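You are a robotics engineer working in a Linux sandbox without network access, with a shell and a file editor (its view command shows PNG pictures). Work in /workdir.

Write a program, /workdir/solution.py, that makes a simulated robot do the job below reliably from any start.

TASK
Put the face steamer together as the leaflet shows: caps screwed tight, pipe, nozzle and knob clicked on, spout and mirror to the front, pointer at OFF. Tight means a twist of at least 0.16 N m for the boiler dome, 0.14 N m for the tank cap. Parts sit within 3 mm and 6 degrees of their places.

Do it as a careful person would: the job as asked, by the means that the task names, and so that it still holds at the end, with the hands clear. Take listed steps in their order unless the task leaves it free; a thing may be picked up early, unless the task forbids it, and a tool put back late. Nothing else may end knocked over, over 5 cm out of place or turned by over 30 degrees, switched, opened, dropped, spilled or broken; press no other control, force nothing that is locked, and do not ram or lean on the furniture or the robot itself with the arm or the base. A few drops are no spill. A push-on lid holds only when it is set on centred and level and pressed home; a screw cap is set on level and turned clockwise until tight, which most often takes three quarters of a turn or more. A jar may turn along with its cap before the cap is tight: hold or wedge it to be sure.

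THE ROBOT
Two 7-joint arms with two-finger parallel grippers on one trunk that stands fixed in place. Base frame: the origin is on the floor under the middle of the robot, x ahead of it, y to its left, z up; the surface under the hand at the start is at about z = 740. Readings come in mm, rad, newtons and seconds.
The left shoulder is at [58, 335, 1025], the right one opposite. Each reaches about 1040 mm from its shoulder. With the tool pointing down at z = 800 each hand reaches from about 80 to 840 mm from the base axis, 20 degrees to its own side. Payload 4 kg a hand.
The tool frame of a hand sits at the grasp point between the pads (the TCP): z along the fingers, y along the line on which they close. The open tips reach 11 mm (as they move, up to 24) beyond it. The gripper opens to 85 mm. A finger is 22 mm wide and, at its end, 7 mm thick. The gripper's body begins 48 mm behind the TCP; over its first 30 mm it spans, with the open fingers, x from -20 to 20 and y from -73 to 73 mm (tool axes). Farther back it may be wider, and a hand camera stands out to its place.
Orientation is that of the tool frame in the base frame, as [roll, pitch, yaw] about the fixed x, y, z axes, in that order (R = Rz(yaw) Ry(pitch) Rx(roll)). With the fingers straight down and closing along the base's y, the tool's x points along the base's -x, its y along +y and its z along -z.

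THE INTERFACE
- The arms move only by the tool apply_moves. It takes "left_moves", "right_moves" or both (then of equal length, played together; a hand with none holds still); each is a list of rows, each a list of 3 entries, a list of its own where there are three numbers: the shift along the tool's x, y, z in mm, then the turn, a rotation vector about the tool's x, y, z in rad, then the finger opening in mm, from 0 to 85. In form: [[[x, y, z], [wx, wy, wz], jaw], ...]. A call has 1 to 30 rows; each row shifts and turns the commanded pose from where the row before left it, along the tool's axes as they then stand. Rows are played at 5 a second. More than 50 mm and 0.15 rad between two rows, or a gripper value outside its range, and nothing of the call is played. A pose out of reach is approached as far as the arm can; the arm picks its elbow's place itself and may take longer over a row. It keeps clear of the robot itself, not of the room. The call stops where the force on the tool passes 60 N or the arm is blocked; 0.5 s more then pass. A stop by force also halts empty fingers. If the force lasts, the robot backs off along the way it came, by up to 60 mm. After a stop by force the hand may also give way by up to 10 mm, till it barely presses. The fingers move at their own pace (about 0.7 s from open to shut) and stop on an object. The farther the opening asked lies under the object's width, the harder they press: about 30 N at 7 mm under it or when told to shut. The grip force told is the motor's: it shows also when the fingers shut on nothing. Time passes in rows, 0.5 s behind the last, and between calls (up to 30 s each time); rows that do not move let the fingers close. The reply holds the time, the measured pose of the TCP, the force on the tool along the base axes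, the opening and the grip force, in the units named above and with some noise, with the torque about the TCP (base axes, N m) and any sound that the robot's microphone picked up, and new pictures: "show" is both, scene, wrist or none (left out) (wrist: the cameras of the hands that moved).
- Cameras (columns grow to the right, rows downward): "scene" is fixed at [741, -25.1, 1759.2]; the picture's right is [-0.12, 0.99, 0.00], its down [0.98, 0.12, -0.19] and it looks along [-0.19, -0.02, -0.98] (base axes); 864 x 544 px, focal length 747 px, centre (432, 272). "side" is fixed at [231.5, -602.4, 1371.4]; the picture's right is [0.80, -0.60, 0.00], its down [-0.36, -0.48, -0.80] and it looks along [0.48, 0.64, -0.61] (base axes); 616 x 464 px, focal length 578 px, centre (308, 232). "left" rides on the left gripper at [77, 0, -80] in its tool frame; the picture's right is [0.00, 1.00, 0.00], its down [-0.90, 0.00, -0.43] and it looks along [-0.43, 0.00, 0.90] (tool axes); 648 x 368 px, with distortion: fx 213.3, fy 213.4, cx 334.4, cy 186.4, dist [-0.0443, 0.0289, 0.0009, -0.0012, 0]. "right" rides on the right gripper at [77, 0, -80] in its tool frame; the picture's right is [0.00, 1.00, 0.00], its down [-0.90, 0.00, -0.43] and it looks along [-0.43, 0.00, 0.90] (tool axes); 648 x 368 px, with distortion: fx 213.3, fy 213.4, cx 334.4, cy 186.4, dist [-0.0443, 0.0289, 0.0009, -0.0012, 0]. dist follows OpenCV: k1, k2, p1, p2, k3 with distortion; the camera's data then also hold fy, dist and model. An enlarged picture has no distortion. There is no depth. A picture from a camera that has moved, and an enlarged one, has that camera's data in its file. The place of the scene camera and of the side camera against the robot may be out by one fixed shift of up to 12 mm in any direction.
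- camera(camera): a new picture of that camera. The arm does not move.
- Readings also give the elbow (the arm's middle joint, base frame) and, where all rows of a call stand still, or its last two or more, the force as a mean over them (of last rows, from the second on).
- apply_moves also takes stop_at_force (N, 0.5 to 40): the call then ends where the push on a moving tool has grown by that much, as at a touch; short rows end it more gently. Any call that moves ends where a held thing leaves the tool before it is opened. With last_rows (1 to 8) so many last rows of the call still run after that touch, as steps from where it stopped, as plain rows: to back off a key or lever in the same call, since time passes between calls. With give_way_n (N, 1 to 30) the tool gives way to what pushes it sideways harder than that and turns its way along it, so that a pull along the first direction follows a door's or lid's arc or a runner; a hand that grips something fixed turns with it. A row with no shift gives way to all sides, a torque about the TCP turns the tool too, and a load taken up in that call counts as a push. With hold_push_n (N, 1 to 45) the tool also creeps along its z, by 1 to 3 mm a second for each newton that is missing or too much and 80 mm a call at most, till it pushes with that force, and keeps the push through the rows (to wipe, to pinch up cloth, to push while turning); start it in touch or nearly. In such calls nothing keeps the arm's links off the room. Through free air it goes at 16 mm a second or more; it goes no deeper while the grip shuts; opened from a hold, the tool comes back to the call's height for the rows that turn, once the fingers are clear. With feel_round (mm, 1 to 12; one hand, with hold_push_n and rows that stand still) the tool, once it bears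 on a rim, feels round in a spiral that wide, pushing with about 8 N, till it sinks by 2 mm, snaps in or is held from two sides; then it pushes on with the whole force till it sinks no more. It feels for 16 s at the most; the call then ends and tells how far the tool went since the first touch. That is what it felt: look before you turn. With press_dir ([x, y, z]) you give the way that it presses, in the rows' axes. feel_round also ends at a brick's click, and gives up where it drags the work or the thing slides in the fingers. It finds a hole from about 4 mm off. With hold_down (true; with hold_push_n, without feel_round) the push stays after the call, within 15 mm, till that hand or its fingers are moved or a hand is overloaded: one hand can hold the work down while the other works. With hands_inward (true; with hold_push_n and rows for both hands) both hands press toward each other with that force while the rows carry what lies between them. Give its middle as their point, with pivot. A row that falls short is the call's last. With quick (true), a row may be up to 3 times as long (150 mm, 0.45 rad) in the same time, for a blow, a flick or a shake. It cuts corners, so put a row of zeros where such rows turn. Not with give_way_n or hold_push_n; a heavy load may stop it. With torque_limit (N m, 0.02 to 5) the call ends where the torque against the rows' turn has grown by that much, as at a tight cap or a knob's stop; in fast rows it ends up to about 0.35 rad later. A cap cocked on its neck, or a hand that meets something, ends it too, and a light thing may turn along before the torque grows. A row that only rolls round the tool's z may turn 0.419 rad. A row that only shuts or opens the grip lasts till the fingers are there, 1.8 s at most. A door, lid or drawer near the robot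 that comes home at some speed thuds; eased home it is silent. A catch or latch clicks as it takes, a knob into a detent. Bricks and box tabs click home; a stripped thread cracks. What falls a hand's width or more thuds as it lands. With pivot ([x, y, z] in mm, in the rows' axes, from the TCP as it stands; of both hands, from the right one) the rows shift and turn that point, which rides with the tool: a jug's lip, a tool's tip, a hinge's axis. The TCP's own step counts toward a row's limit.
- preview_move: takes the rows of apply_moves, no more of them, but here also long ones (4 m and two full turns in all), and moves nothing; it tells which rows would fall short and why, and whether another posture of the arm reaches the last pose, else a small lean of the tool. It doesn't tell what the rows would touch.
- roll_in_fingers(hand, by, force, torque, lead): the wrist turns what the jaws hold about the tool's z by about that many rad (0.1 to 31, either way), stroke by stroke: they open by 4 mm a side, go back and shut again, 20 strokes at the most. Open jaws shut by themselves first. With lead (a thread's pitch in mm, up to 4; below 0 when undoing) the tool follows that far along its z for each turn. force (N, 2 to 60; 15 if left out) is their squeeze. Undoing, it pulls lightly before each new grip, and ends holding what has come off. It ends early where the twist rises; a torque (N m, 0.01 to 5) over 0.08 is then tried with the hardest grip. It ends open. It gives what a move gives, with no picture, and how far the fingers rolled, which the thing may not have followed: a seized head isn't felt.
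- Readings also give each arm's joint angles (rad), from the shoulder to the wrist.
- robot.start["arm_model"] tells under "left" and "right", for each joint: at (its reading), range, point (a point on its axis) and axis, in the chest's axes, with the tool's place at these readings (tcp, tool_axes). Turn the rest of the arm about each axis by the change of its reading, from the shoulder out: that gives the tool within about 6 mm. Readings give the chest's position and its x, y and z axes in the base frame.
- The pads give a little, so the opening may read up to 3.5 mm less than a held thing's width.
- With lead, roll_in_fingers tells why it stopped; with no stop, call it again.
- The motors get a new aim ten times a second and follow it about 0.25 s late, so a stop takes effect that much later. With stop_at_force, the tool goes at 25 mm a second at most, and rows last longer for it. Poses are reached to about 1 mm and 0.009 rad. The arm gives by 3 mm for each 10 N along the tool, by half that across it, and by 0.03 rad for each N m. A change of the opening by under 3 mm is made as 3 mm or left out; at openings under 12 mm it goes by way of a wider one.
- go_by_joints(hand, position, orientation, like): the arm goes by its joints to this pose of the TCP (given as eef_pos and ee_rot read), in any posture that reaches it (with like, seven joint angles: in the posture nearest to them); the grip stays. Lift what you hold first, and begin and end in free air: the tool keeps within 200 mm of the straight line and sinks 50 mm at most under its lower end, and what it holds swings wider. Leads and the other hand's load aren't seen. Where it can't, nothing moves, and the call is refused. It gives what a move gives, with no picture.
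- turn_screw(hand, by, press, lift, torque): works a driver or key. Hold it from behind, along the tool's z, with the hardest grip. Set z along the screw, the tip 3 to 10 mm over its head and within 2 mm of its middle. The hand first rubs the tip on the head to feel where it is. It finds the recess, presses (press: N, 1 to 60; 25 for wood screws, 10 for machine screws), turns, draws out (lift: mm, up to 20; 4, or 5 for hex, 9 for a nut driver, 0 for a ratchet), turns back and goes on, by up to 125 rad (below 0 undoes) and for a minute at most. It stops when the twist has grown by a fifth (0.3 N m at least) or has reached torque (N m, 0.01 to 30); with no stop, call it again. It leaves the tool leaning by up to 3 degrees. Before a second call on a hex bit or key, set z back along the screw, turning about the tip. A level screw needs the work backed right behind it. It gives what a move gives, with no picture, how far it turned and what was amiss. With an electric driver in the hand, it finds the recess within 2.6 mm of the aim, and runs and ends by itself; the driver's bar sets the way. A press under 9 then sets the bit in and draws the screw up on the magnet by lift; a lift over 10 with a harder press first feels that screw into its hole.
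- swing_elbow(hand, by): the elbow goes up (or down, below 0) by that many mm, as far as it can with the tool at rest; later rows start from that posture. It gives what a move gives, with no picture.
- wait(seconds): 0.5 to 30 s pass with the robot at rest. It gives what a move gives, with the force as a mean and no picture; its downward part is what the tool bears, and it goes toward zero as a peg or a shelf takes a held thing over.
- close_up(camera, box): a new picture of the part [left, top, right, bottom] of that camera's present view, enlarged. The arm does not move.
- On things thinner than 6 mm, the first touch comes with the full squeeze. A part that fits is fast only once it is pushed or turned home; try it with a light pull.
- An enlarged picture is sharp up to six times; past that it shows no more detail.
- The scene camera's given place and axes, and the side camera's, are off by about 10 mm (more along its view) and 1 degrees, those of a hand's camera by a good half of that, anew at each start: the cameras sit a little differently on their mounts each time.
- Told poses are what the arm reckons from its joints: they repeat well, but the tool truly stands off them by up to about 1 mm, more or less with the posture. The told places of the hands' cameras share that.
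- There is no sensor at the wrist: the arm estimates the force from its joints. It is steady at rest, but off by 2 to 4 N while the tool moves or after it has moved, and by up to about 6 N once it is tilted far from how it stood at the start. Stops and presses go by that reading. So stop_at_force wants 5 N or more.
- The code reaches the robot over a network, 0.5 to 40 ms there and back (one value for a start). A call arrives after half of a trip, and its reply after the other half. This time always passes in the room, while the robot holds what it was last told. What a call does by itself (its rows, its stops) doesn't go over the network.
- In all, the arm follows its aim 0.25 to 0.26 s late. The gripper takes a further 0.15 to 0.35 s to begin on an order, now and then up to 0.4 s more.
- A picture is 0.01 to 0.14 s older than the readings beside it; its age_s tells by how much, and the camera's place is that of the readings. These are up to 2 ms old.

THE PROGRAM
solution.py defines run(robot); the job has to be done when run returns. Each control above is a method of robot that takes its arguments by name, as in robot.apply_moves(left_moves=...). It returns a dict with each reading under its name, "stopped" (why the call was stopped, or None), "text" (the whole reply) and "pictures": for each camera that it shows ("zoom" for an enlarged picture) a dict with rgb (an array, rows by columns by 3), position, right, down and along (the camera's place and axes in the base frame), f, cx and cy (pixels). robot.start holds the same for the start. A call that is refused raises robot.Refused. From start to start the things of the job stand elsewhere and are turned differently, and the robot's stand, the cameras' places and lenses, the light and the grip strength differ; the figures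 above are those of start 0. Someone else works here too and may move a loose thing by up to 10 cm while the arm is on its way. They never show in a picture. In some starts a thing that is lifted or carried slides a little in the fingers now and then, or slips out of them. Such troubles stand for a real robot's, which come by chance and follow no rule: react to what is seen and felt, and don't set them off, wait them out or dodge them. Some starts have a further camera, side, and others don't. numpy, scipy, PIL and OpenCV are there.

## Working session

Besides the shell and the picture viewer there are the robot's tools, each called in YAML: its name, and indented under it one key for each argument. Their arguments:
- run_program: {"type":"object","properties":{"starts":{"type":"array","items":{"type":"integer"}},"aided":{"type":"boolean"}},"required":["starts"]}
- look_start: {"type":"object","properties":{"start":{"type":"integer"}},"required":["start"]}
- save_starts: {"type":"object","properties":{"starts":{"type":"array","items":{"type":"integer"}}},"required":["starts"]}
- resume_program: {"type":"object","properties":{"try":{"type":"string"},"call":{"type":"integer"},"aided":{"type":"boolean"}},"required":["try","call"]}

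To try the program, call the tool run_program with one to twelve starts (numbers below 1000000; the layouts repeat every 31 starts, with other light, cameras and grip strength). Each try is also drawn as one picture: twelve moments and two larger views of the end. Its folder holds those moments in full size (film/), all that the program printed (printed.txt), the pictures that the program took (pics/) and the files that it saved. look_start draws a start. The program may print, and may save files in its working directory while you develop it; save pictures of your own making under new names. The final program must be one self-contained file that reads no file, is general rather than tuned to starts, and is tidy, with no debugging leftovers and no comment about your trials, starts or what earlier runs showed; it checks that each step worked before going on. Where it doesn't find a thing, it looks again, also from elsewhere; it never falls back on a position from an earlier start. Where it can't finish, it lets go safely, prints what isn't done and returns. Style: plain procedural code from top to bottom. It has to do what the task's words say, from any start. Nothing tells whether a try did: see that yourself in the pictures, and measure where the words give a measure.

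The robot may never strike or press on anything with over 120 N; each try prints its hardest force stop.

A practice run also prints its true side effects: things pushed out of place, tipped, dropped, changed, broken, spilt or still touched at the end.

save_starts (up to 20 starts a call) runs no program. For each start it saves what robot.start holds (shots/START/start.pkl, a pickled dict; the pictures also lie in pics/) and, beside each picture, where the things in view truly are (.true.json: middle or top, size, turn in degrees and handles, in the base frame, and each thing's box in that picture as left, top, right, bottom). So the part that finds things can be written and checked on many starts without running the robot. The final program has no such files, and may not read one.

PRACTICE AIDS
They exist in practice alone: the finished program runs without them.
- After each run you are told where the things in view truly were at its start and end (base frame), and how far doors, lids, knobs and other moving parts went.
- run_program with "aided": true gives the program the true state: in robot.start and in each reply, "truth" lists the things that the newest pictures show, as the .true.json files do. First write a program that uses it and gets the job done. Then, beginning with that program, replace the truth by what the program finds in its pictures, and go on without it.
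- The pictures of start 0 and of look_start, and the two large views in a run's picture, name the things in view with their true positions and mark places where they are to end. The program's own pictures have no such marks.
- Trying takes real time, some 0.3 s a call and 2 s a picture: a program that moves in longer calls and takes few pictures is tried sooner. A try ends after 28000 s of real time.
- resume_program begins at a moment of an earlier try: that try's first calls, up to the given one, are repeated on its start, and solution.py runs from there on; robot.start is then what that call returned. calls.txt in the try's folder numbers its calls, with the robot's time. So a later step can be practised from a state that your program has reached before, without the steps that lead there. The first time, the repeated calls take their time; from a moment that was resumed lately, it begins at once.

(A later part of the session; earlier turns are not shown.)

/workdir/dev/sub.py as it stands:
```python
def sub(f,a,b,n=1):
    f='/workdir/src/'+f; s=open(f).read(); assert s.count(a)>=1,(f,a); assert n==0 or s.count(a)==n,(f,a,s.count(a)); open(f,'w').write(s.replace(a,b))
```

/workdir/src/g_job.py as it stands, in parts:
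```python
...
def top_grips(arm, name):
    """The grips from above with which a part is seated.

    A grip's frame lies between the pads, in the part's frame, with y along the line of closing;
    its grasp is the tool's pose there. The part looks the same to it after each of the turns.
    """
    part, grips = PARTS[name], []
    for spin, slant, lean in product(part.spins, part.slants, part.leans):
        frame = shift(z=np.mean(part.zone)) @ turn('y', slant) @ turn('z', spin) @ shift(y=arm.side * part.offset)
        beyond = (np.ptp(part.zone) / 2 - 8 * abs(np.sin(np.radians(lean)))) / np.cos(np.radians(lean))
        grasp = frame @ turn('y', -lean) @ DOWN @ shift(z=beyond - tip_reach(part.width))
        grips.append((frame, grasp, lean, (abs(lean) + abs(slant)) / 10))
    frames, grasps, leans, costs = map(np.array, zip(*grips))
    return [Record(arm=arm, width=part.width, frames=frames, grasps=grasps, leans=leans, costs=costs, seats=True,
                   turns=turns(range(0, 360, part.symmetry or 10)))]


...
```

```bash
cd /workdir && ls runs | grep 022; for r in runs/022_start*; do echo "#### $r"; awk 'index($0,"===== mirror "){f=1} f' $r/dbg.txt | grep -E "plan |DROPPED|inspect|set down|FAILED|in place|check |heard" | cut -c1-170 | head -24; done | head -230
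```

```text
022_start155
022_start156
022_start157
022_start158
022_start159
022_start160
022_start161
022_start163
022_start166
022_start170
022_start171
022_start174
#### runs/022_start155
[372 634] plan mirror right cost 9.7 w 58.0 lean -8 tilt 1->0 tool 7/-18->8/-18 wind 167->200 bend 63->62 
[382 658]    ! DROPPED mirror [ 711.6  -266.39  777.08]
[391 678] inspect mirror [ 732. -332.  744.] score 0.28 [ 818.41 -372.71  743.83] true-est [ 1.  -0.   0.5] tilt 90/89 yaw -1
[391 678] plan mirror left cost inf w 58.0 lean 0 tilt 89->0 tool 87/-3->0/0 wind 62->51 bend 56->52 staged
[391 678] FAILED no hand can bring the mirror to its place
#### runs/022_start156
[344 592] plan mirror right cost 9.3 w 58.0 lean 8 tilt 0->0 tool -8/18->-8/18 wind -3->42 bend 56->63 
[354 614]    ! DROPPED mirror [ 710.89 -225.43  774.96]
[363 634] inspect mirror [ 724. -260.  744.] score 0.34 [ 718.19 -231.1   744.12] true-est [ 0.3 -0.5  0. ] tilt 3/3 yaw -0
[363 634] plan mirror right cost 9.7 w 58.0 lean 8 tilt 3->0 tool -8/15->-8/18 wind -5->42 bend 59->63 
[387 694]   check 0.49/0.54 [-0.07 -0.83 -0.28 -2.5  -0.19  0.31] [ 0.32 -1.71 -0.54 -2.97 -0.4   0.21] true-est [ 4.  -1.4 -0.7] tilt 3/0 yaw 0
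[390 699]   check 0.38/0.41 [-0.01 -0.15 -0.49 -2.19 -0.24 -0.03] [ 0.4  -0.88 -0.84 -2.74 -0.56  0.03] true-est [ 3.8 -1.1 -0.4] tilt 3/0 yaw 0
[392 703]   check 0.39/0.43 [-0.39 -0.06 -0.14 -1.6  -0.04 -1.44] [-0.67 -1.16 -1.05 -2.81  0.08 -0.72] true-est [ 3.3 -0.5 -0.6] tilt 3/0 yaw 0
[394 706]   check 0.35/0.40 [-0.3  -0.29 -0.01 -1.63 -0.13  0.53] [-0.5  -1.79 -0.64 -2.83 -0.04 -0.01] true-est [ 3.3 -0.6 -0.7] tilt 3/0 yaw 0
[405 722]   check 0.50/0.54 [ 0.06 -0.76 -0.43 -1.34 -0.24  0.89] [ 0.36 -1.32 -0.76 -1.68 -0.42  0.86] true-est [ 2.  -0.3 -0.7] tilt 1/0 yaw 1
[405 722] The mirror is in place.
#### runs/022_start157
[378 667] plan mirror right cost 7.4 w 58.0 lean 0 tilt 0->0 tool 0/10->0/10 wind -1->30 bend 74->79 
[388 689]    ! DROPPED mirror [ 690.99 -190.5   783.57]
[397 708] inspect mirror [ 720. -144.  744.] score 0.35 [ 721.72 -252.08  747.89] true-est [ 0.9 -0.6  0. ] tilt 90/89 yaw -1
[397 708] plan mirror left cost 19.6 w 9.5 lean 45 tilt 89->0 tool 44/-3->-45/0 wind 90->151 bend 50->79 staged
[413 769]   set down [-0.36  0.44  0.6   0.16  0.1   0.13]
[422 788] inspect mirror [373.53  58.68 740.  ] score 0.51 [407.74 197.55 745.75] true-est [-0.6 -0.3  0.4] tilt 90/91 yaw 0
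[422 788] plan mirror left cost 17.5 w 58.1 lean -55 tilt 91->0 tool -36/0->54/-10 wind 151->18 bend 58->87 staged
[436 838]   set down [ 0.64  0.06 -0.28  0.04 -0.13  0.38]
[445 855] inspect mirror [373.53  58.68 740.  ] score 0.50 [405.48  77.7  744.44] true-est [ 0.1 -1.   1. ] tilt 90/91 yaw -0
[445 855] plan mirror left cost 21.6 w 9.5 lean -65 tilt 91->0 tool -26/1->65/0 wind 136->22 bend 36->82 staged
[459 908]   set down [-0.11  0.19 -0.14 -0.14  0.19 -0.01]
[462 913]    ! heard: thud
[468 927] inspect mirror [373.53  58.68 740.  ] score 0.07 [296.59  22.89 737.94] true-est [-18.5  34.2 -14.8] tilt 90/74 yaw -66
[476 968] inspect mirror [304. 168. 740.] score 0.47 [292.59  52.98 743.83] true-est [-0.4 -0.9  1.1] tilt 90/90 yaw 0
[476 968] plan mirror right cost 19.8 w 58.1 lean -65 tilt 90->0 tool -25/-0->63/10 wind 156->19 bend 89->78 staged
[480 1010] plan mirror right cost 21.0 w 9.5 lean -65 tilt 90->0 tool -25/0->65/0 wind 163->28 bend 81->79 staged
[494 1035]   set down [-0.81 -0.44 -0.59 -0.14  0.25 -0.09]
[497 1044]    ! heard: thud, thud
[503 1056] inspect mirror [373.53  58.68 740.  ] score 0.25 [341.55  67.07 738.22] true-est [ 35.4 -78.2   3.7] tilt 90/88 yaw -126
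[511 1100] inspect mirror [340. -52. 740.] score 0.50 [ 433.79 -135.61  744.91] true-est [0.8 0.1 1. ] tilt 90/91 yaw 0
[511 1100] plan mirror right cost 20.1 w 58.1 lean -65 tilt 91->0 tool -26/1->58/-20 wind 148->57 bend 45->90 staged
[529 1161] inspect mirror [340. -56. 740.] score 0.50 [ 430.14 -138.22  744.88] true-est [0.4 0.2 1. ] tilt 90/91 yaw -1
[529 1161] plan mirror right cost 19.9 w 58.1 lean -65 tilt 91->0 tool -26/1->58/-20 wind 149->57 bend 46->90 staged
[543 1212]   set down [-0.56  0.09 -0.3  -0.23  0.12 -0.04]
#### runs/022_start158
[375 642] plan mirror right cost 10.5 w 58.0 lean -15 tilt 0->0 tool 14/-18->14/-18 wind 174->187 bend 49->61 
[385 666]    ! DROPPED mirror [ 746.62 -340.37  773.58]
[392 675]   set down [-14.38  10.49  35.54   1.78   2.02   0.33]
[402 694] inspect mirror [ 750.02 -358.7   744.  ] score 0.25 [ 737.45 -290.82  745.02] true-est [  9.3 -61.    5. ] tilt 94/89 yaw 81
[410 740] inspect mirror [ 828. -348.  740.] score 0.32 [ 764.6  -449.91  755.54] true-est [-1.   0.   0.7] tilt 94/94 yaw -0
[410 740] plan mirror right cost 34.7 w 58.1 lean -135 tilt 94->90 tool 42/3->45/0 wind 82->25 bend 38->90 staged
[424 790]   set down [ 1.09 -2.2   0.26 -0.01 -0.23 -0.07]
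[433 806] inspect mirror [466.73 -40.42 740.  ] score 0.25 [542.02 -41.53 744.88] true-est [-0.   0.3 -0.2] tilt 90/90 yaw 1
[441 849] inspect mirror [ 760. -376.  744.] score 0.07 [ 808.   -277.49  752.42] true-est [-317.9  310.1   -2.2] tilt 90/94 yaw -71
[447 888] inspect mirror [ 660. -372.  744.] score 0.07 [ 643.85 -487.1   755.82] true-est [-176.3  393.   -65.5] tilt 90/45 yaw -98
[447 888] plan mirror right cost 28.5 w 9.5 lean -55 tilt 90->0 tool -34/-10->55/0 wind 127->32 bend 34->68 staged
[462 944]   set down [ 0.28  0.3  -0.83  0.31 -0.05 -0.16]
[471 963] inspect mirror [466.73 -40.42 740.  ] score 0.04 [430.81 -77.06 799.39] true-est [ 12.8  66.3 -24.7] tilt 90/112 yaw 45
[479 1008] inspect mirror [ 760. -376.  744.] score 0.07 [ 810.56 -278.55  751.63] true-est [-353.3  409.4   -2. ] tilt 90/93 yaw -105
[485 1044] inspect mirror [ 660. -372.  744.] score 0.06 [ 588.72 -420.25  749.45] true-est [-210.9  475.7  -61. ] tilt 90/43 yaw -70
[491 1084] inspect mirror [ 813.52 -391.11  740.  ] score 0.07 [ 810.21 -278.37  753.08] true-est [-353.5  409.4   -2.2] tilt 90/94 yaw -106
[497 1123] inspect mirror [ 750.02 -358.7   744.  ] score 0.05 [ 782.18 -410.53  753.95] true-est [-304.5  465.8  -69.3] tilt 90/38 yaw -35
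[504 1167] inspect mirror [396.  84. 740.] score 0.31 [491.67  14.24 745.35] true-est [ 0.2 -1.1  0.1] tilt 90/90 yaw 1
[504 1167] plan mirror right cost 28.2 w 58.1 lean -65 tilt 90->0 tool -24/5->63/-10 wind 135->43 bend 52->82 staged
[519 1225]   set down [ 0.04  0.52 -1.05  0.26  0.02 -0.09]
[528 1244] inspect mirror [466.73 -40.42 740.  ] score 0.35 [465.53 -39.17 740.37] true-est [-0.4  0.1 -0.4] tilt 0/0 yaw 0
[528 1244] plan mirror right cost 13.4 w 58.0 lean -15 tilt 0->0 tool 14/-18->14/-18 wind 92->187 bend 77->61 
[551 1308]   check 0.29/0.29 [-0.17  0.55 -0.06  2.08 -0.06 -0.28] [ 0.1   0.87 -0.06  2.22 -0.19 -0.24] true-est [-2.7  0.4  0.3] tilt 2/0 yaw -0
[551 1308] The mirror is in place.
#### runs/022_start159
[393 684] plan mirror right cost 9.7 w 58.0 lean -15 tilt 0->0 tool 14/-18->14/-18 wind 164->182 bend 59->53 
[403 708]    ! DROPPED mirror [ 741.9  -276.01  786.9 ]
[412 729] inspect mirror [ 772. -264.  744.] score 0.42 [ 758.87 -385.36  747.56] true-est [ 0.  -0.1  0.1] tilt 79/79 yaw -2
[412 729] plan mirror right cost 24.2 w 5.6 lean -65 tilt 79->0 tool -14/-0->65/0 wind 101->24 bend 80->81 staged
[426 778]   set down [0.48 0.57 2.64 0.34 0.01 0.18]
[435 796] inspect mirror [429.12 -82.15 740.  ] score 0.41 [429.52 -80.71 740.03] true-est [-0.1  0.  -0. ] tilt 0/1 yaw -1
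[435 796] plan mirror right cost 8.6 w 58.0 lean -8 tilt 1->0 tool 8/-18->8/-18 wind 148->184 bend 40->67 
[458 850]   check 0.39/0.41 [-0.03  0.33 -0.09  1.93  0.16  0.08] [ 0.32  0.97 -0.33  2.29 -0.03  0.05] true-est [-2.3 -0.5  0.1] tilt 2/0 yaw 0
[458 850] The mirror is in place.
#### runs/022_start160
[370 630] plan mirror right cost 9.4 w 58.0 lean 8 tilt 0->0 tool -8/10->-8/10 wind 0->31 bend 67->73 
[380 653]    ! DROPPED mirror [ 734.38 -159.25  792.09]
[389 673] inspect mirror [792. -32. 740.] score 0.39 [ 769.14 -147.78  753.53] true-est [ 1.2  2.7 -0.4] tilt 83/83 yaw -1
[389 673] plan mirror right cost 26.5 w 5.6 lean -125 tilt 83->90 tool 42/-0->35/0 wind 79->49 bend 68->50 staged
[403 724]   set down [-1.92  0.59  0.65  0.14  0.22 -0.26]
[412 745] inspect mirror [420.98  57.02 740.  ] score 0.37 [465.72 -26.91 743.28] true-est [0.8 1.9 0.4] tilt 79/79 yaw 3
[412 745] plan mirror right cost 15.4 w 9.4 lean -15 tilt 79->0 tool -39/1->40/0 wind 140->56 bend 82->44 staged
[427 801]   set down [ 0.49  0.9  -1.74  0.25 -0.05  0.12]
[436 822] inspect mirror [420.98  57.02 740.  ] score 0.26 [380.97  51.55 744.32] true-est [-0.1  0.9  0.5] tilt 90/90 yaw 0
[444 867] inspect mirror [488.  48. 740.] score 0.24 [380.27  52.95 744.54] true-est [0.5 0.1 0.4] tilt 90/90 yaw 1
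[450 908] inspect mirror [520.  80. 740.] score 0.26 [380.57  53.66 743.97] true-est [ 0.2 -0.6  1.1] tilt 90/90 yaw 1
[450 908] plan mirror left cost 23.6 w 9.5 lean 55 tilt 90->0 tool 35/3->-55/0 wind 28->149 bend 85->90 staged
[464 963]   set down [0.14 0.45 0.03 0.27 0.02 0.21]
[467 968]    ! heard: thud
[473 982] inspect mirror [420.98  57.02 740.  ] score 0.36 [388.49 102.25 745.36] true-est [0.4 0.7 1.2] tilt 90/91 yaw 0
[473 982] plan mirror right cost 21.3 w 58.0 lean 35 tilt 91->0 tool 56/0->-35/0 wind 24->129 bend 65->78 staged
[488 1037]   set down [ 0.16 -0.25 -0.32 -0.37  0.01 -0.09]
[490 1040]    ! heard: thud
[497 1058] inspect mirror [420.98  57.02 740.  ] score 0.04 [480.86  36.71 738.18] true-est [-180.1  162.2  -70.2] tilt 90/1 yaw 137
[505 1100] inspect mirror [336. 152. 740.] score 0.53 [252.79 261.18 743.89] true-est [-0.3 -0.6  1.2] tilt 90/90 yaw 1
[505 1100] plan mirror left cost 20.9 w 58.0 lean -55 tilt 90->0 tool -35/-0->55/0 wind 173->34 bend 67->82 staged
[519 1150]   set down [-0.06 -1.2   2.08 -0.46  0.09 -0.39]
[528 1167] inspect mirror [420.98  57.02 740.  ] score 0.36 [368.64 100.77 743.21] true-est [ 0.3 -0.1  1.1] tilt 79/79 yaw -13
[528 1167] plan mirror right cost 16.0 w 9.4 lean 45 tilt 79->0 tool 44/3->-35/0 wind 38->133 bend 74->84 staged
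#### runs/022_start161
[424 776] plan mirror right cost 8.5 w 58.0 lean 0 tilt 0->0 tool 0/-0->0/0 wind -2->30 bend 79->84 
[434 798]    ! DROPPED mirror [ 702.8  -250.64  782.53]
[443 818] inspect mirror [ 720. -360.  744.] score 0.37 [ 727.49 -365.51  749.58] true-est [-1.8 16.2 -1.9] tilt 3/18 yaw 0
[443 818] plan mirror right cost 6.2 w 58.0 lean 0 tilt 18->0 tool -0/-18->0/0 wind 7->30 bend 77->84 
[485 923]    ! heard: thud
[486 923]   check 0.02/0.09 [ 0.   -0.04  0.06  0.05 -0.12  0.62] [-0.49  1.67 13.29  8.98 -5.46  1.71] true-est [ 54.5  94.7 -99. ] tilt 94/0 yaw 124
[489 926]   check 0.03/0.02 [ 0.05 -0.04  0.    0.78  0.66  2.95] [-0.05 -1.63  4.62  6.68 -4.28  8.03] true-est [ 54.2  94.6 -99. ] tilt 94/0 yaw 124
[491 931]   check 0.01/0.00 [ 0.04 -0.08  0.03  0.01  0.05 -1.07] [-0.47 -0.67  4.4   7.52 -7.04 -3.62] true-est [ 54.1  94.5 -98.5] tilt 94/0 yaw 124
[493 934]   check 0.02/0.02 [ 0.11  0.14  0.46 -1.44  1.   -1.87] [-0.74 -0.16 11.25  2.17 -3.56 -6.45] true-est [ 54.3  94.6 -98.9] tilt 94/0 yaw 124
[501 954] inspect mirror [724.  36. 740.] score 0.43 [660.05 143.15 763.14] true-est [ 0.9 -0.1 -3.2] tilt 94/98 yaw -2
[501 954] plan mirror left cost 32.6 w 9.5 lean -125 tilt 98->90 tool 27/3->35/0 wind 109->36 bend 35->44 staged
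[515 1007]   set down [ 0.15  2.81  0.33  0.05  0.08 -0.26]
[524 1027] inspect mirror [369.46  -6.68 740.  ] score 0.58 [408.59  61.17 743.91] true-est [-0.1 -1.5  1.6] tilt 90/91 yaw 0
[524 1027] plan mirror left cost 19.3 w 58.0 lean -55 tilt 91->0 tool -36/1->55/0 wind 145->35 bend 71->90 staged
[539 1083]   set down [ 0.2  -0.85 -0.76 -0.21 -0.08  0.32]
[548 1104] inspect mirror [369.46  -6.68 740.  ] score 0.58 [403.3   12.65 745.17] true-est [ 0.5 -1.3  1.2] tilt 90/91 yaw 0
[548 1104] plan mirror left cost 24.8 w 9.5 lean -65 tilt 91->0 tool -26/-1->65/0 wind 134->25 bend 41->80 staged
[563 1160]   set down [ 0.28 -0.14 -0.81 -0.23  0.   -0.16]
[566 1169]    ! heard: thud, thud
[572 1182] inspect mirror [369.46  -6.68 740.  ] score 0.47 [255.39  33.87 744.87] true-est [ 0.5 -1.   0.9] tilt 90/91 yaw -0
[572 1182] plan mirror right cost 18.3 w 58.1 lean 55 tilt 91->0 tool 36/1->-54/-10 wind 25->202 bend 78->86 staged
[587 1242]   set down [ 0.45  0.19 -0.3  -0.07 -0.04 -0.27]
[597 1265] inspect mirror [369.46  -6.68 740.  ] score 0.36 [370.04  -6.38 739.66] true-est [ 0.2 -1.5  0.3] tilt 0/0 yaw -1
[597 1265] plan mirror right cost 2.2 w 58.0 lean 0 tilt 0->0 tool -0/10->0/10 wind 72->23 bend 34->74 
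#### runs/022_start163
[375 647] plan mirror right cost 10.6 w 58.0 lean -15 tilt 0->0 tool 14/-18->14/-18 wind 163->213 bend 61->54 
[385 672]    ! DROPPED mirror [746.53 -76.87 799.6 ]
[394 694] inspect mirror [764. -72. 740.] score 0.50 [ 758.82 -190.83  746.99] true-est [-1.1 -0.   1. ] tilt 81/80 yaw 2
[394 694] plan mirror right cost 26.2 w 9.4 lean -95 tilt 80->90 tool 40/0->30/0 wind 79->66 bend 73->49 staged
[408 745]   set down [-1.77  0.73 -0.26 -0.02  0.38  0.04]
[417 766] inspect mirror [452.6   80.48 740.  ] score 0.40 [494.49   4.44 744.23] true-est [-0.2  0.8  0.1] tilt 79/79 yaw 4
[417 766] plan mirror right cost 15.5 w 9.4 lean -25 tilt 79->0 tool -36/1->43/0 wind 134->57 bend 85->48 staged
[421 809] plan mirror right cost 17.4 w 9.4 lean -35 tilt 79->0 tool -12/-0->67/0 wind 122->26 bend 62->67 staged
[435 835]   set down [ 0.08  0.7  -1.71  0.24 -0.01 -0.19]
[444 856] inspect mirror [452.6   80.48 740.  ] score 0.30 [435.51 136.62 743.82] true-est [-0.2  0.8  1. ] tilt 90/90 yaw -1
[444 856] plan mirror right cost 21.3 w 9.5 lean 45 tilt 90->0 tool 45/2->-45/0 wind 45->131 bend 64->85 staged
[459 914]   set down [-0.78  0.63  0.57  0.38  0.04  0.11]
[462 920]    ! right hand out of reach, approached as far as the arm can: row 1 (row 1: the arm would meet the other arm; short by 33.0 mm and 0.0 rad) | heard: thud
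[468 923] inspect mirror [452.6   80.48 740.  ] score 0.47 [410.95  -6.06 743.55] true-est [ 62.3 -16.3   1.8] tilt 90/90 yaw 87
[468 923] plan mirror left cost 24.4 w 58.1 lean 65 tilt 90->0 tool 25/-2->-63/10 wind 32->138 bend 73->87 staged
[471 949] plan mirror left cost 28.4 w 58.1 lean 65 tilt 90->0 tool 25/-2->-58/20 wind 26->127 bend 77->91 staged
[474 956] plan mirror right cost 30.1 w 58.1 lean 85 tilt 90->90 tool 4/-2->5/-0 wind 41->43 bend 62->63 staged
[489 984]   set down [ 0.12 -1.06  0.72 -0.19 -0.19 -0.38]
[498 1005] inspect mirror [452.6   80.48 740.  ] score 0.54 [560.12  -3.62 744.51] true-est [-0.2  0.8  1.2] tilt 90/91 yaw -0
[498 1005] plan mirror right cost 20.2 w 58.1 lean -55 tilt 91->0 tool -36/0->54/10 wind 125->34 bend 75->76 staged
[513 1062]   set down [ 0.53  0.71 -0.74  0.09  0.06 -0.19]
[522 1082] inspect mirror [452.6   80.48 740.  ] score 0.52 [477.56  48.56 743.7 ] true-est [-0.1  0.4  1.7] tilt 90/90 yaw 0
[522 1082] plan mirror right cost 20.7 w 58.1 lean -65 tilt 90->0 tool -25/-0->63/10 wind 122->31 bend 64->85 staged
[537 1140]   set down [ 0.59  0.16 -1.09 -0.   -0.26 -0.26]
#### runs/022_start166
[415 687] plan mirror right cost 10.9 w 58.0 lean -15 tilt 0->0 tool 14/-18->14/-18 wind 173->202 bend 50->57 
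[425 712]    ! DROPPED mirror [ 753.71 -299.69  776.79]
[434 732] inspect mirror [ 796. -264.  744.] score 0.49 [ 742.08 -361.29  768.3 ] true-est [-0.1  1.4 -0.1] tilt 88/88 yaw -9
[434 732] plan mirror right cost 27.4 w 5.6 lean -125 tilt 88->90 tool 37/-0->35/0 wind 77->48 bend 60->34 staged
[448 782]   set down [-0.59  0.33 -0.03 -0.2   0.24 -0.07]
[457 803] inspect mirror [473.93  20.77 740.  ] score 0.29 [476.01 -63.83 743.62] true-est [-2.   0.3  0.3] tilt 79/79 yaw 4
[457 803] plan mirror left cost 16.6 w 9.4 lean 15 tilt 79->0 tool 39/-1->-40/0 wind 32->128 bend 39->63 staged
[471 857]   set down [-0.26  0.15 -0.45  0.24  0.06 -0.19]
[480 875] inspect mirror [473.93  20.77 740.  ] score 0.32 [474.57  19.04 739.46] true-est [-1.7  0.6  0.5] tilt 0/0 yaw 0
[480 875] plan mirror right cost 6.2 w 58.0 lean 15 tilt 0->0 tool -15/18->-14/18 wind 128->22 bend 36->57 
[504 937]   check 0.54/0.58 [ 0.16 -0.74 -0.17 -1.4  -0.27  0.51] [ 0.43 -1.37 -0.37 -1.75 -0.42  0.46] true-est [ 2.1  0.4 -0.1] tilt 1/0 yaw 1
[504 937] The mirror is in place.
#### runs/022_start170
[517 950] plan mirror right cost 10.3 w 58.0 lean -15 tilt 0->0 tool 14/-18->14/-18 wind 167->196 bend 57->53 
[527 976]    ! DROPPED mirror [ 758.57 -196.98  800.47]
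[536 997] inspect mirror [ 780. -180.  740.] score 0.57 [ 768.87 -288.2   747.82] true-est [-0.  -0.8  0.8] tilt 81/81 yaw 3
[536 997] plan mirror right cost 31.5 w 5.6 lean -95 tilt 81->90 tool 14/0->5/0 wind 89->86 bend 77->43 staged
[550 1048]   set down [ 4.67  0.61  0.27  0.18  0.25 -0.14]
[559 1064] inspect mirror [471.09 -42.21 740.  ] score 0.37 [ 515.75 -117.78  743.9 ] true-est [-0.3 -1.8  0.1] tilt 79/79 yaw 5
[559 1064] plan mirror right cost 17.2 w 9.4 lean -25 tilt 79->0 tool -36/1->43/0 wind 139->44 bend 66->41 staged
[573 1117]   set down [ 0.31 -0.3  -1.77 -0.01 -0.15  0.03]
[582 1136] inspect mirror [471.09 -42.21 740.  ] score 0.31 [478.67   5.43 743.86] true-est [-0.1 -1.9  0.2] tilt 79/79 yaw -3
[582 1136] plan mirror left cost 18.4 w 9.4 lean -85 tilt 79->0 tool -19/-0->60/0 wind 140->42 bend 80->79 staged
[597 1194]   set down [-0.65 -0.13 -1.96  0.08  0.17  0.17]
[606 1214] inspect mirror [471.09 -42.21 740.  ] score 0.38 [ 433.61 -109.81  743.53] true-est [-0.3 -1.2  0.4] tilt 79/79 yaw 2
[606 1214] plan mirror left cost 16.4 w 9.4 lean 5 tilt 79->0 tool 42/-0->-37/0 wind 45->116 bend 61->52 staged
[621 1273]   set down [-0.5  -0.29  0.52  0.15 -0.12 -0.54]
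[630 1294] inspect mirror [471.09 -42.21 740.  ] score 0.30 [557.67  -8.95 757.36] true-est [-0.5 -2.1 -5.4] tilt 79/85 yaw -5
[630 1294] plan mirror left cost 17.5 w 9.4 lean -85 tilt 85->0 tool -32/-0->53/0 wind 124->41 bend 42->57 staged
[645 1355]   set down [-0.66 -0.91 -1.44 -0.1   0.29 -0.3 ]
[654 1376] inspect mirror [471.09 -42.21 740.  ] score 0.34 [461.38 -54.84 745.37] true-est [-0.  -1.4  0.7] tilt 90/91 yaw -0
[654 1376] plan mirror left cost 20.9 w 58.1 lean 35 tilt 91->0 tool 56/0->-34/10 wind 33->100 bend 75->55 staged
[669 1435]   set down [-0.27 -0.7  -0.34 -0.36 -0.08  0.06]
[678 1455] inspect mirror [471.09 -42.21 740.  ] score 0.30 [515.03 -32.35 745.62] true-est [-0.1 -1.7 -0.7] tilt 90/90 yaw 0
[678 1455] plan mirror left cost 22.2 w 58.1 lean -65 tilt 90->0 tool -23/-4->58/20 wind 128->47 bend 37->68 staged
[693 1515]   set down [ 0.08  0.71 -0.71  0.2  -0.05  0.15]
[702 1536] inspect mirror [471.09 -42.21 740.  ] score 0.27 [471.71 -40.83 740.08] true-est [-0.5 -1.1 -0.1] tilt 0/0 yaw -0
#### runs/022_start171
[395 668] plan mirror right cost 9.5 w 58.0 lean -8 tilt 0->0 tool 8/-18->8/-18 wind 170->189 bend 68->62 
[405 693]    ! DROPPED mirror [ 728.99 -253.27  791.71]
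[414 713] inspect mirror [ 748. -268.  744.] score 0.47 [ 740.3  -386.86  747.06] true-est [-0.5 -0.6  0.8] tilt 79/79 yaw -1
[414 713] plan mirror right cost 18.5 w 5.6 lean -55 tilt 79->0 tool -24/-0->55/0 wind 107->21 bend 76->60 staged
[428 765]   set down [-0.23 -0.24 -1.26 -0.13  0.12  0.16]
[437 784] inspect mirror [427.48 -66.04 740.  ] score 0.28 [ 439.88 -120.8   743.32] true-est [-0.4 -0.8  1.8] tilt 90/90 yaw -0
[437 784] plan mirror left cost 22.6 w 58.1 lean 55 tilt 90->0 tool 33/-4->-48/25 wind 41->174 bend 57->56 staged
[450 844] inspect mirror [516. -52. 740.] score 0.27 [ 506.52 -187.15  744.55] true-est [-0.4 -1.1  1.5] tilt 90/91 yaw 0
[450 844] plan mirror right cost 24.7 w 9.5 lean -65 tilt 91->0 tool -26/1->65/0 wind 146->28 bend 68->88 staged
[464 896]   set down [ 0.45 -1.11 -0.63 -0.25 -0.12 -0.26]
[473 914] inspect mirror [427.48 -66.04 740.  ] score 0.31 [454.41 -97.54 742.4 ] true-est [ 0.2 -0.4  0.8] tilt 90/88 yaw -0
[473 914] plan mirror right cost 20.5 w 58.1 lean -55 tilt 88->0 tool -33/2->54/-10 wind 148->46 bend 60->89 staged
[487 968]   set down [ 0.85  0.52 -0.83 -0.05 -0.32 -0.01]
[489 971]    ! heard: thud
[496 985] inspect mirror [427.48 -66.04 740.  ] score 0.31 [452.58 -94.93 742.4 ] true-est [-0.1 -1.1  1. ] tilt 90/89 yaw 0
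[496 985] plan mirror right cost 20.5 w 58.1 lean -55 tilt 89->0 tool -33/0->54/-10 wind 146->46 bend 62->89 staged
[514 1048] inspect mirror [376.   0. 740.] score 0.33 [450.47 -96.05 745.71] true-est [ 0.6 -0.1  0. ] tilt 90/90 yaw -1
[514 1048] plan mirror right cost 22.5 w 58.1 lean -55 tilt 90->0 tool -34/5->51/-18 wind 155->54 bend 65->79 staged
[529 1107]   set down [-0.48  0.2  -0.81  0.14  0.29  0.06]
[538 1125] inspect mirror [427.48 -66.04 740.  ] score 0.34 [426.59 -65.97 739.6 ] true-est [-0.3 -1.   0.4] tilt 0/0 yaw 1
[538 1125] plan mirror right cost 7.5 w 58.0 lean -8 tilt 0->0 tool 8/-18->8/-18 wind 95->189 bend 73->62 
[561 1181]   check 0.28/0.20 [-0.13  0.58 -0.12 -1.74 -0.03 -0.14] [ 0.22  0.76  2.65 -2.17 -0.14 -0.94] true-est [ 2.2 -0.3  0. ] tilt 3/0 yaw -0
[565 1190]   check 0.57/0.61 [-0.35 -0.74 -0.2  -2.29 -0.1   0.05] [-0.42 -1.36 -0.36 -2.63 -0.07  0.02] true-est [ 2.9  0.3 -0.4] tilt 3/0 yaw -0
[565 1190] The mirror is in place.
#### runs/022_start174
[406 698] plan mirror right cost 7.1 w 58.0 lean 0 tilt 0->0 tool -0/0->0/0 wind 5->14 bend 74->86 
[416 721]    ! DROPPED mirror [ 715.85 -241.51  787.92]
[425 740] inspect mirror [ 760. -260.  740.] score 0.36 [ 676.53 -342.41  763.48] true-est [ 0.2 -0.9  1.2] tilt 98/97 yaw -0
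[425 740] plan mirror right cost 32.3 w 58.1 lean 115 tilt 97->90 tool -17/-1->-25/-0 wind 4->138 bend 40->43 staged
[440 795]   set down [-0.13 -3.07 -0.4  -0.06  0.07  0.05]
[449 812] inspect mirror [395.58 -97.44 740.  ] score 0.27 [328.22 -57.89 743.8 ] true-est [ 1.1 -0.5  1.2] tilt 90/90 yaw -1
[457 857] inspect mirror [ 708. -400.  744.] score 0.06 [ 755.84 -286.56  755.98] true-est [-340.7  263.5   -1.1] tilt 90/97 yaw 73
[463 899] inspect mirror [ 716. -232.  744.] score 0.07 [ 696.07 -193.97  749.2 ] true-est [-368.7   86.1  -37.5] tilt 90/64 yaw -38
[463 899] plan mirror right cost 18.9 w 58.1 lean 45 tilt 90->0 tool 45/-4->-44/-10 wind 27->132 bend 89->74 staged
[478 953]   set down [ 0.15 -0.39 -0.3   0.16 -0.07  0.1 ]
[487 971] inspect mirror [395.58 -97.44 740.  ] score 0.51 [ 420.94 -124.09  744.5 ] true-est [ 1.7 -1.1  1.2] tilt 90/91 yaw -0
[487 971] plan mirror right cost 20.4 w 58.1 lean -65 tilt 91->0 tool -26/-0->58/-20 wind 148->44 bend 52->82 staged
[501 1019]   set down [ 1.38  0.02 -0.27 -0.03 -0.21 -0.06]
[510 1038] inspect mirror [395.58 -97.44 740.  ] score 0.44 [ 409.11 -137.24  744.57] true-est [ 1.5 -1.   1. ] tilt 90/91 yaw -0
```

```bash
cd /workdir && cp -r src src_v5 && cat dev/t_mir2.py dev/sub.py dev/sim0.py && python3 - <<'E'
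exec(open('dev/sub.py').read())
sub('g_job.py', """    A grip's frame lies between the pads, in the part's frame, with y along the line of closing;
    its grasp is the tool's pose there. The part looks the same to it after each of the turns.
""", """    A grip's frame lies between the pads, in the part's frame, with y along the line of closing;
    its grasp is the tool's pose there. The part looks the same to it after each of the turns.
    It can be seated with the hand swung by the swivel about that line, unless that is NaN.
""")
sub('g_job.py', """    return [Record(arm=arm, width=part.width, frames=frames, grasps=grasps, leans=leans, costs=costs, seats=True,
                   turns=turns(range(0, 360, part.symmetry or 10)))]
""", """    return [Record(arm=arm, width=part.width, frames=frames, grasps=grasps, leans=leans, costs=costs,
                   swivels=0 * costs, turns=turns(range(0, 360, part.symmetry or 10)))]
""")
E
```

```text
exec(open('/workdir/dev/sim0.py').read())
def debug(*a): out.append(' '.join(map(str,[a[2],a[3][5:],'l%d'%a[5],a[6],a[7],a[8].split(' bend')[0]])))
rng=np.random.default_rng(0)
for s in map(int,sys.argv[1:]):
    load(s); slot=job.loose['mirror']; job.fitted={n:PARTS[n].seat for n in PARTS if n!='mirror'}
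    rests=attitudes('mirror',[90],12)
    for face in (1,-1):
        R=[r for r in rests if r[2,1]*face<-.9]; r=R[rng.integers(len(R))]
        job.loose={'mirror':shift(slot[0,3]-100,slot[1,3]+60,744)@r}; out=[]; t0=time.time()
        for k in range(5):
            try: plan=make_plan('mirror')
            except Unfinished as e: break
            if plan.stage is None: break
            else: job.loose['mirror']=plan.stage
        print(s,'up' if face>0 else 'down',' | '.join(out),'%.0fs'%(time.time()-t0),flush=True)
def sub(f,a,b,n=1):
    f='/workdir/src/'+f; s=open(f).read(); assert s.count(a)>=1,(f,a); assert n==0 or s.count(a)==n,(f,a,s.count(a)); open(f,'w').write(s.replace(a,b))
import pickle,sys,glob,json,time
for f in sorted(glob.glob('/workdir/src/[a-y]_*.py')): exec(compile(open(f).read(),f,'exec'))
np.set_printoptions(precision=2,suppress=True,linewidth=190)
def debug(*a): pass
OLD=dict(cucumber='chunk',nozzle='head',filter='cartridge',battery='pack')
def load(s):
    st=pickle.load(open(f'/workdir/shots/{s}/start.pkl','rb')); T={}; trays=[]
    for f in glob.glob(f'/workdir/shots/{s}/pics/*.true.json'):
        for t in json.load(open(f))['things']:
            if 'size' in t: T[t['name']]=t
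    def pose(t):
        c=np.array(t['centre'],float); c[2]=t['foot_top_z'][0] if 'foot_top_z' in t else c[2]-t['size'][2]/2; return shift(*c)@turn('z',t['yaw'])
    L={n.split()[-1]:pose(t) for n,t in T.items()}
    vars(job).update(robot=Record(start=st),readings=dict(st),housing=L['housing'],trays=[pose(t) for n,t in T.items() if n.endswith('tray')],
        loose={n:L[OLD.get(n,n)]@shift(y=10*(n=='nozzle')) for n in PARTS if OLD.get(n,n) in L},fitted={},traces={},missing=[],alarms=[],snapped=False)
    job.arms=[make_arm('left',1),make_arm('right',-1)]
def logview(v):
    pic=dict(v['pic']); pic['rgb']=cv2.imdecode(v['png'],1)
    view=make_view(pic,v['mount'],v.get('white')); view.blockers=[(finger_shape(v['w']),v['tool'])]; view.rgb=pic['rgb']; view.log=dict(fits=[])
    vars(job).update(housing=v['housing'],loose=dict(v['loose']),fitted=dict(v['fitted']),trays=v['trays'])
    return view
def logs(*dirs):
    for d in dirs:
        vs=pickle.load(open(d+'/log.pkl','rb'))['views']; W={}
        for h in ('left','right'):
            w=[make_view({**v['pic'],'rgb':cv2.imdecode(v['png'],1)}).white for v in [v for v in vs if v['hand']==h][:4]]
            if w: W[h]=np.median([x/x[1] for x in w],0).astype(np.float32)
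        for v in vs:
            v['run']=d; v.setdefault('white',W[v['hand']]); yield v
def debug_fit(*a): pass
def truth_error(*a): return ''

exec([b for b in open('/workdir/src/z_debug.py').read().split('def ') if b.startswith('debug_plan')][0].join(['def ','']))
```

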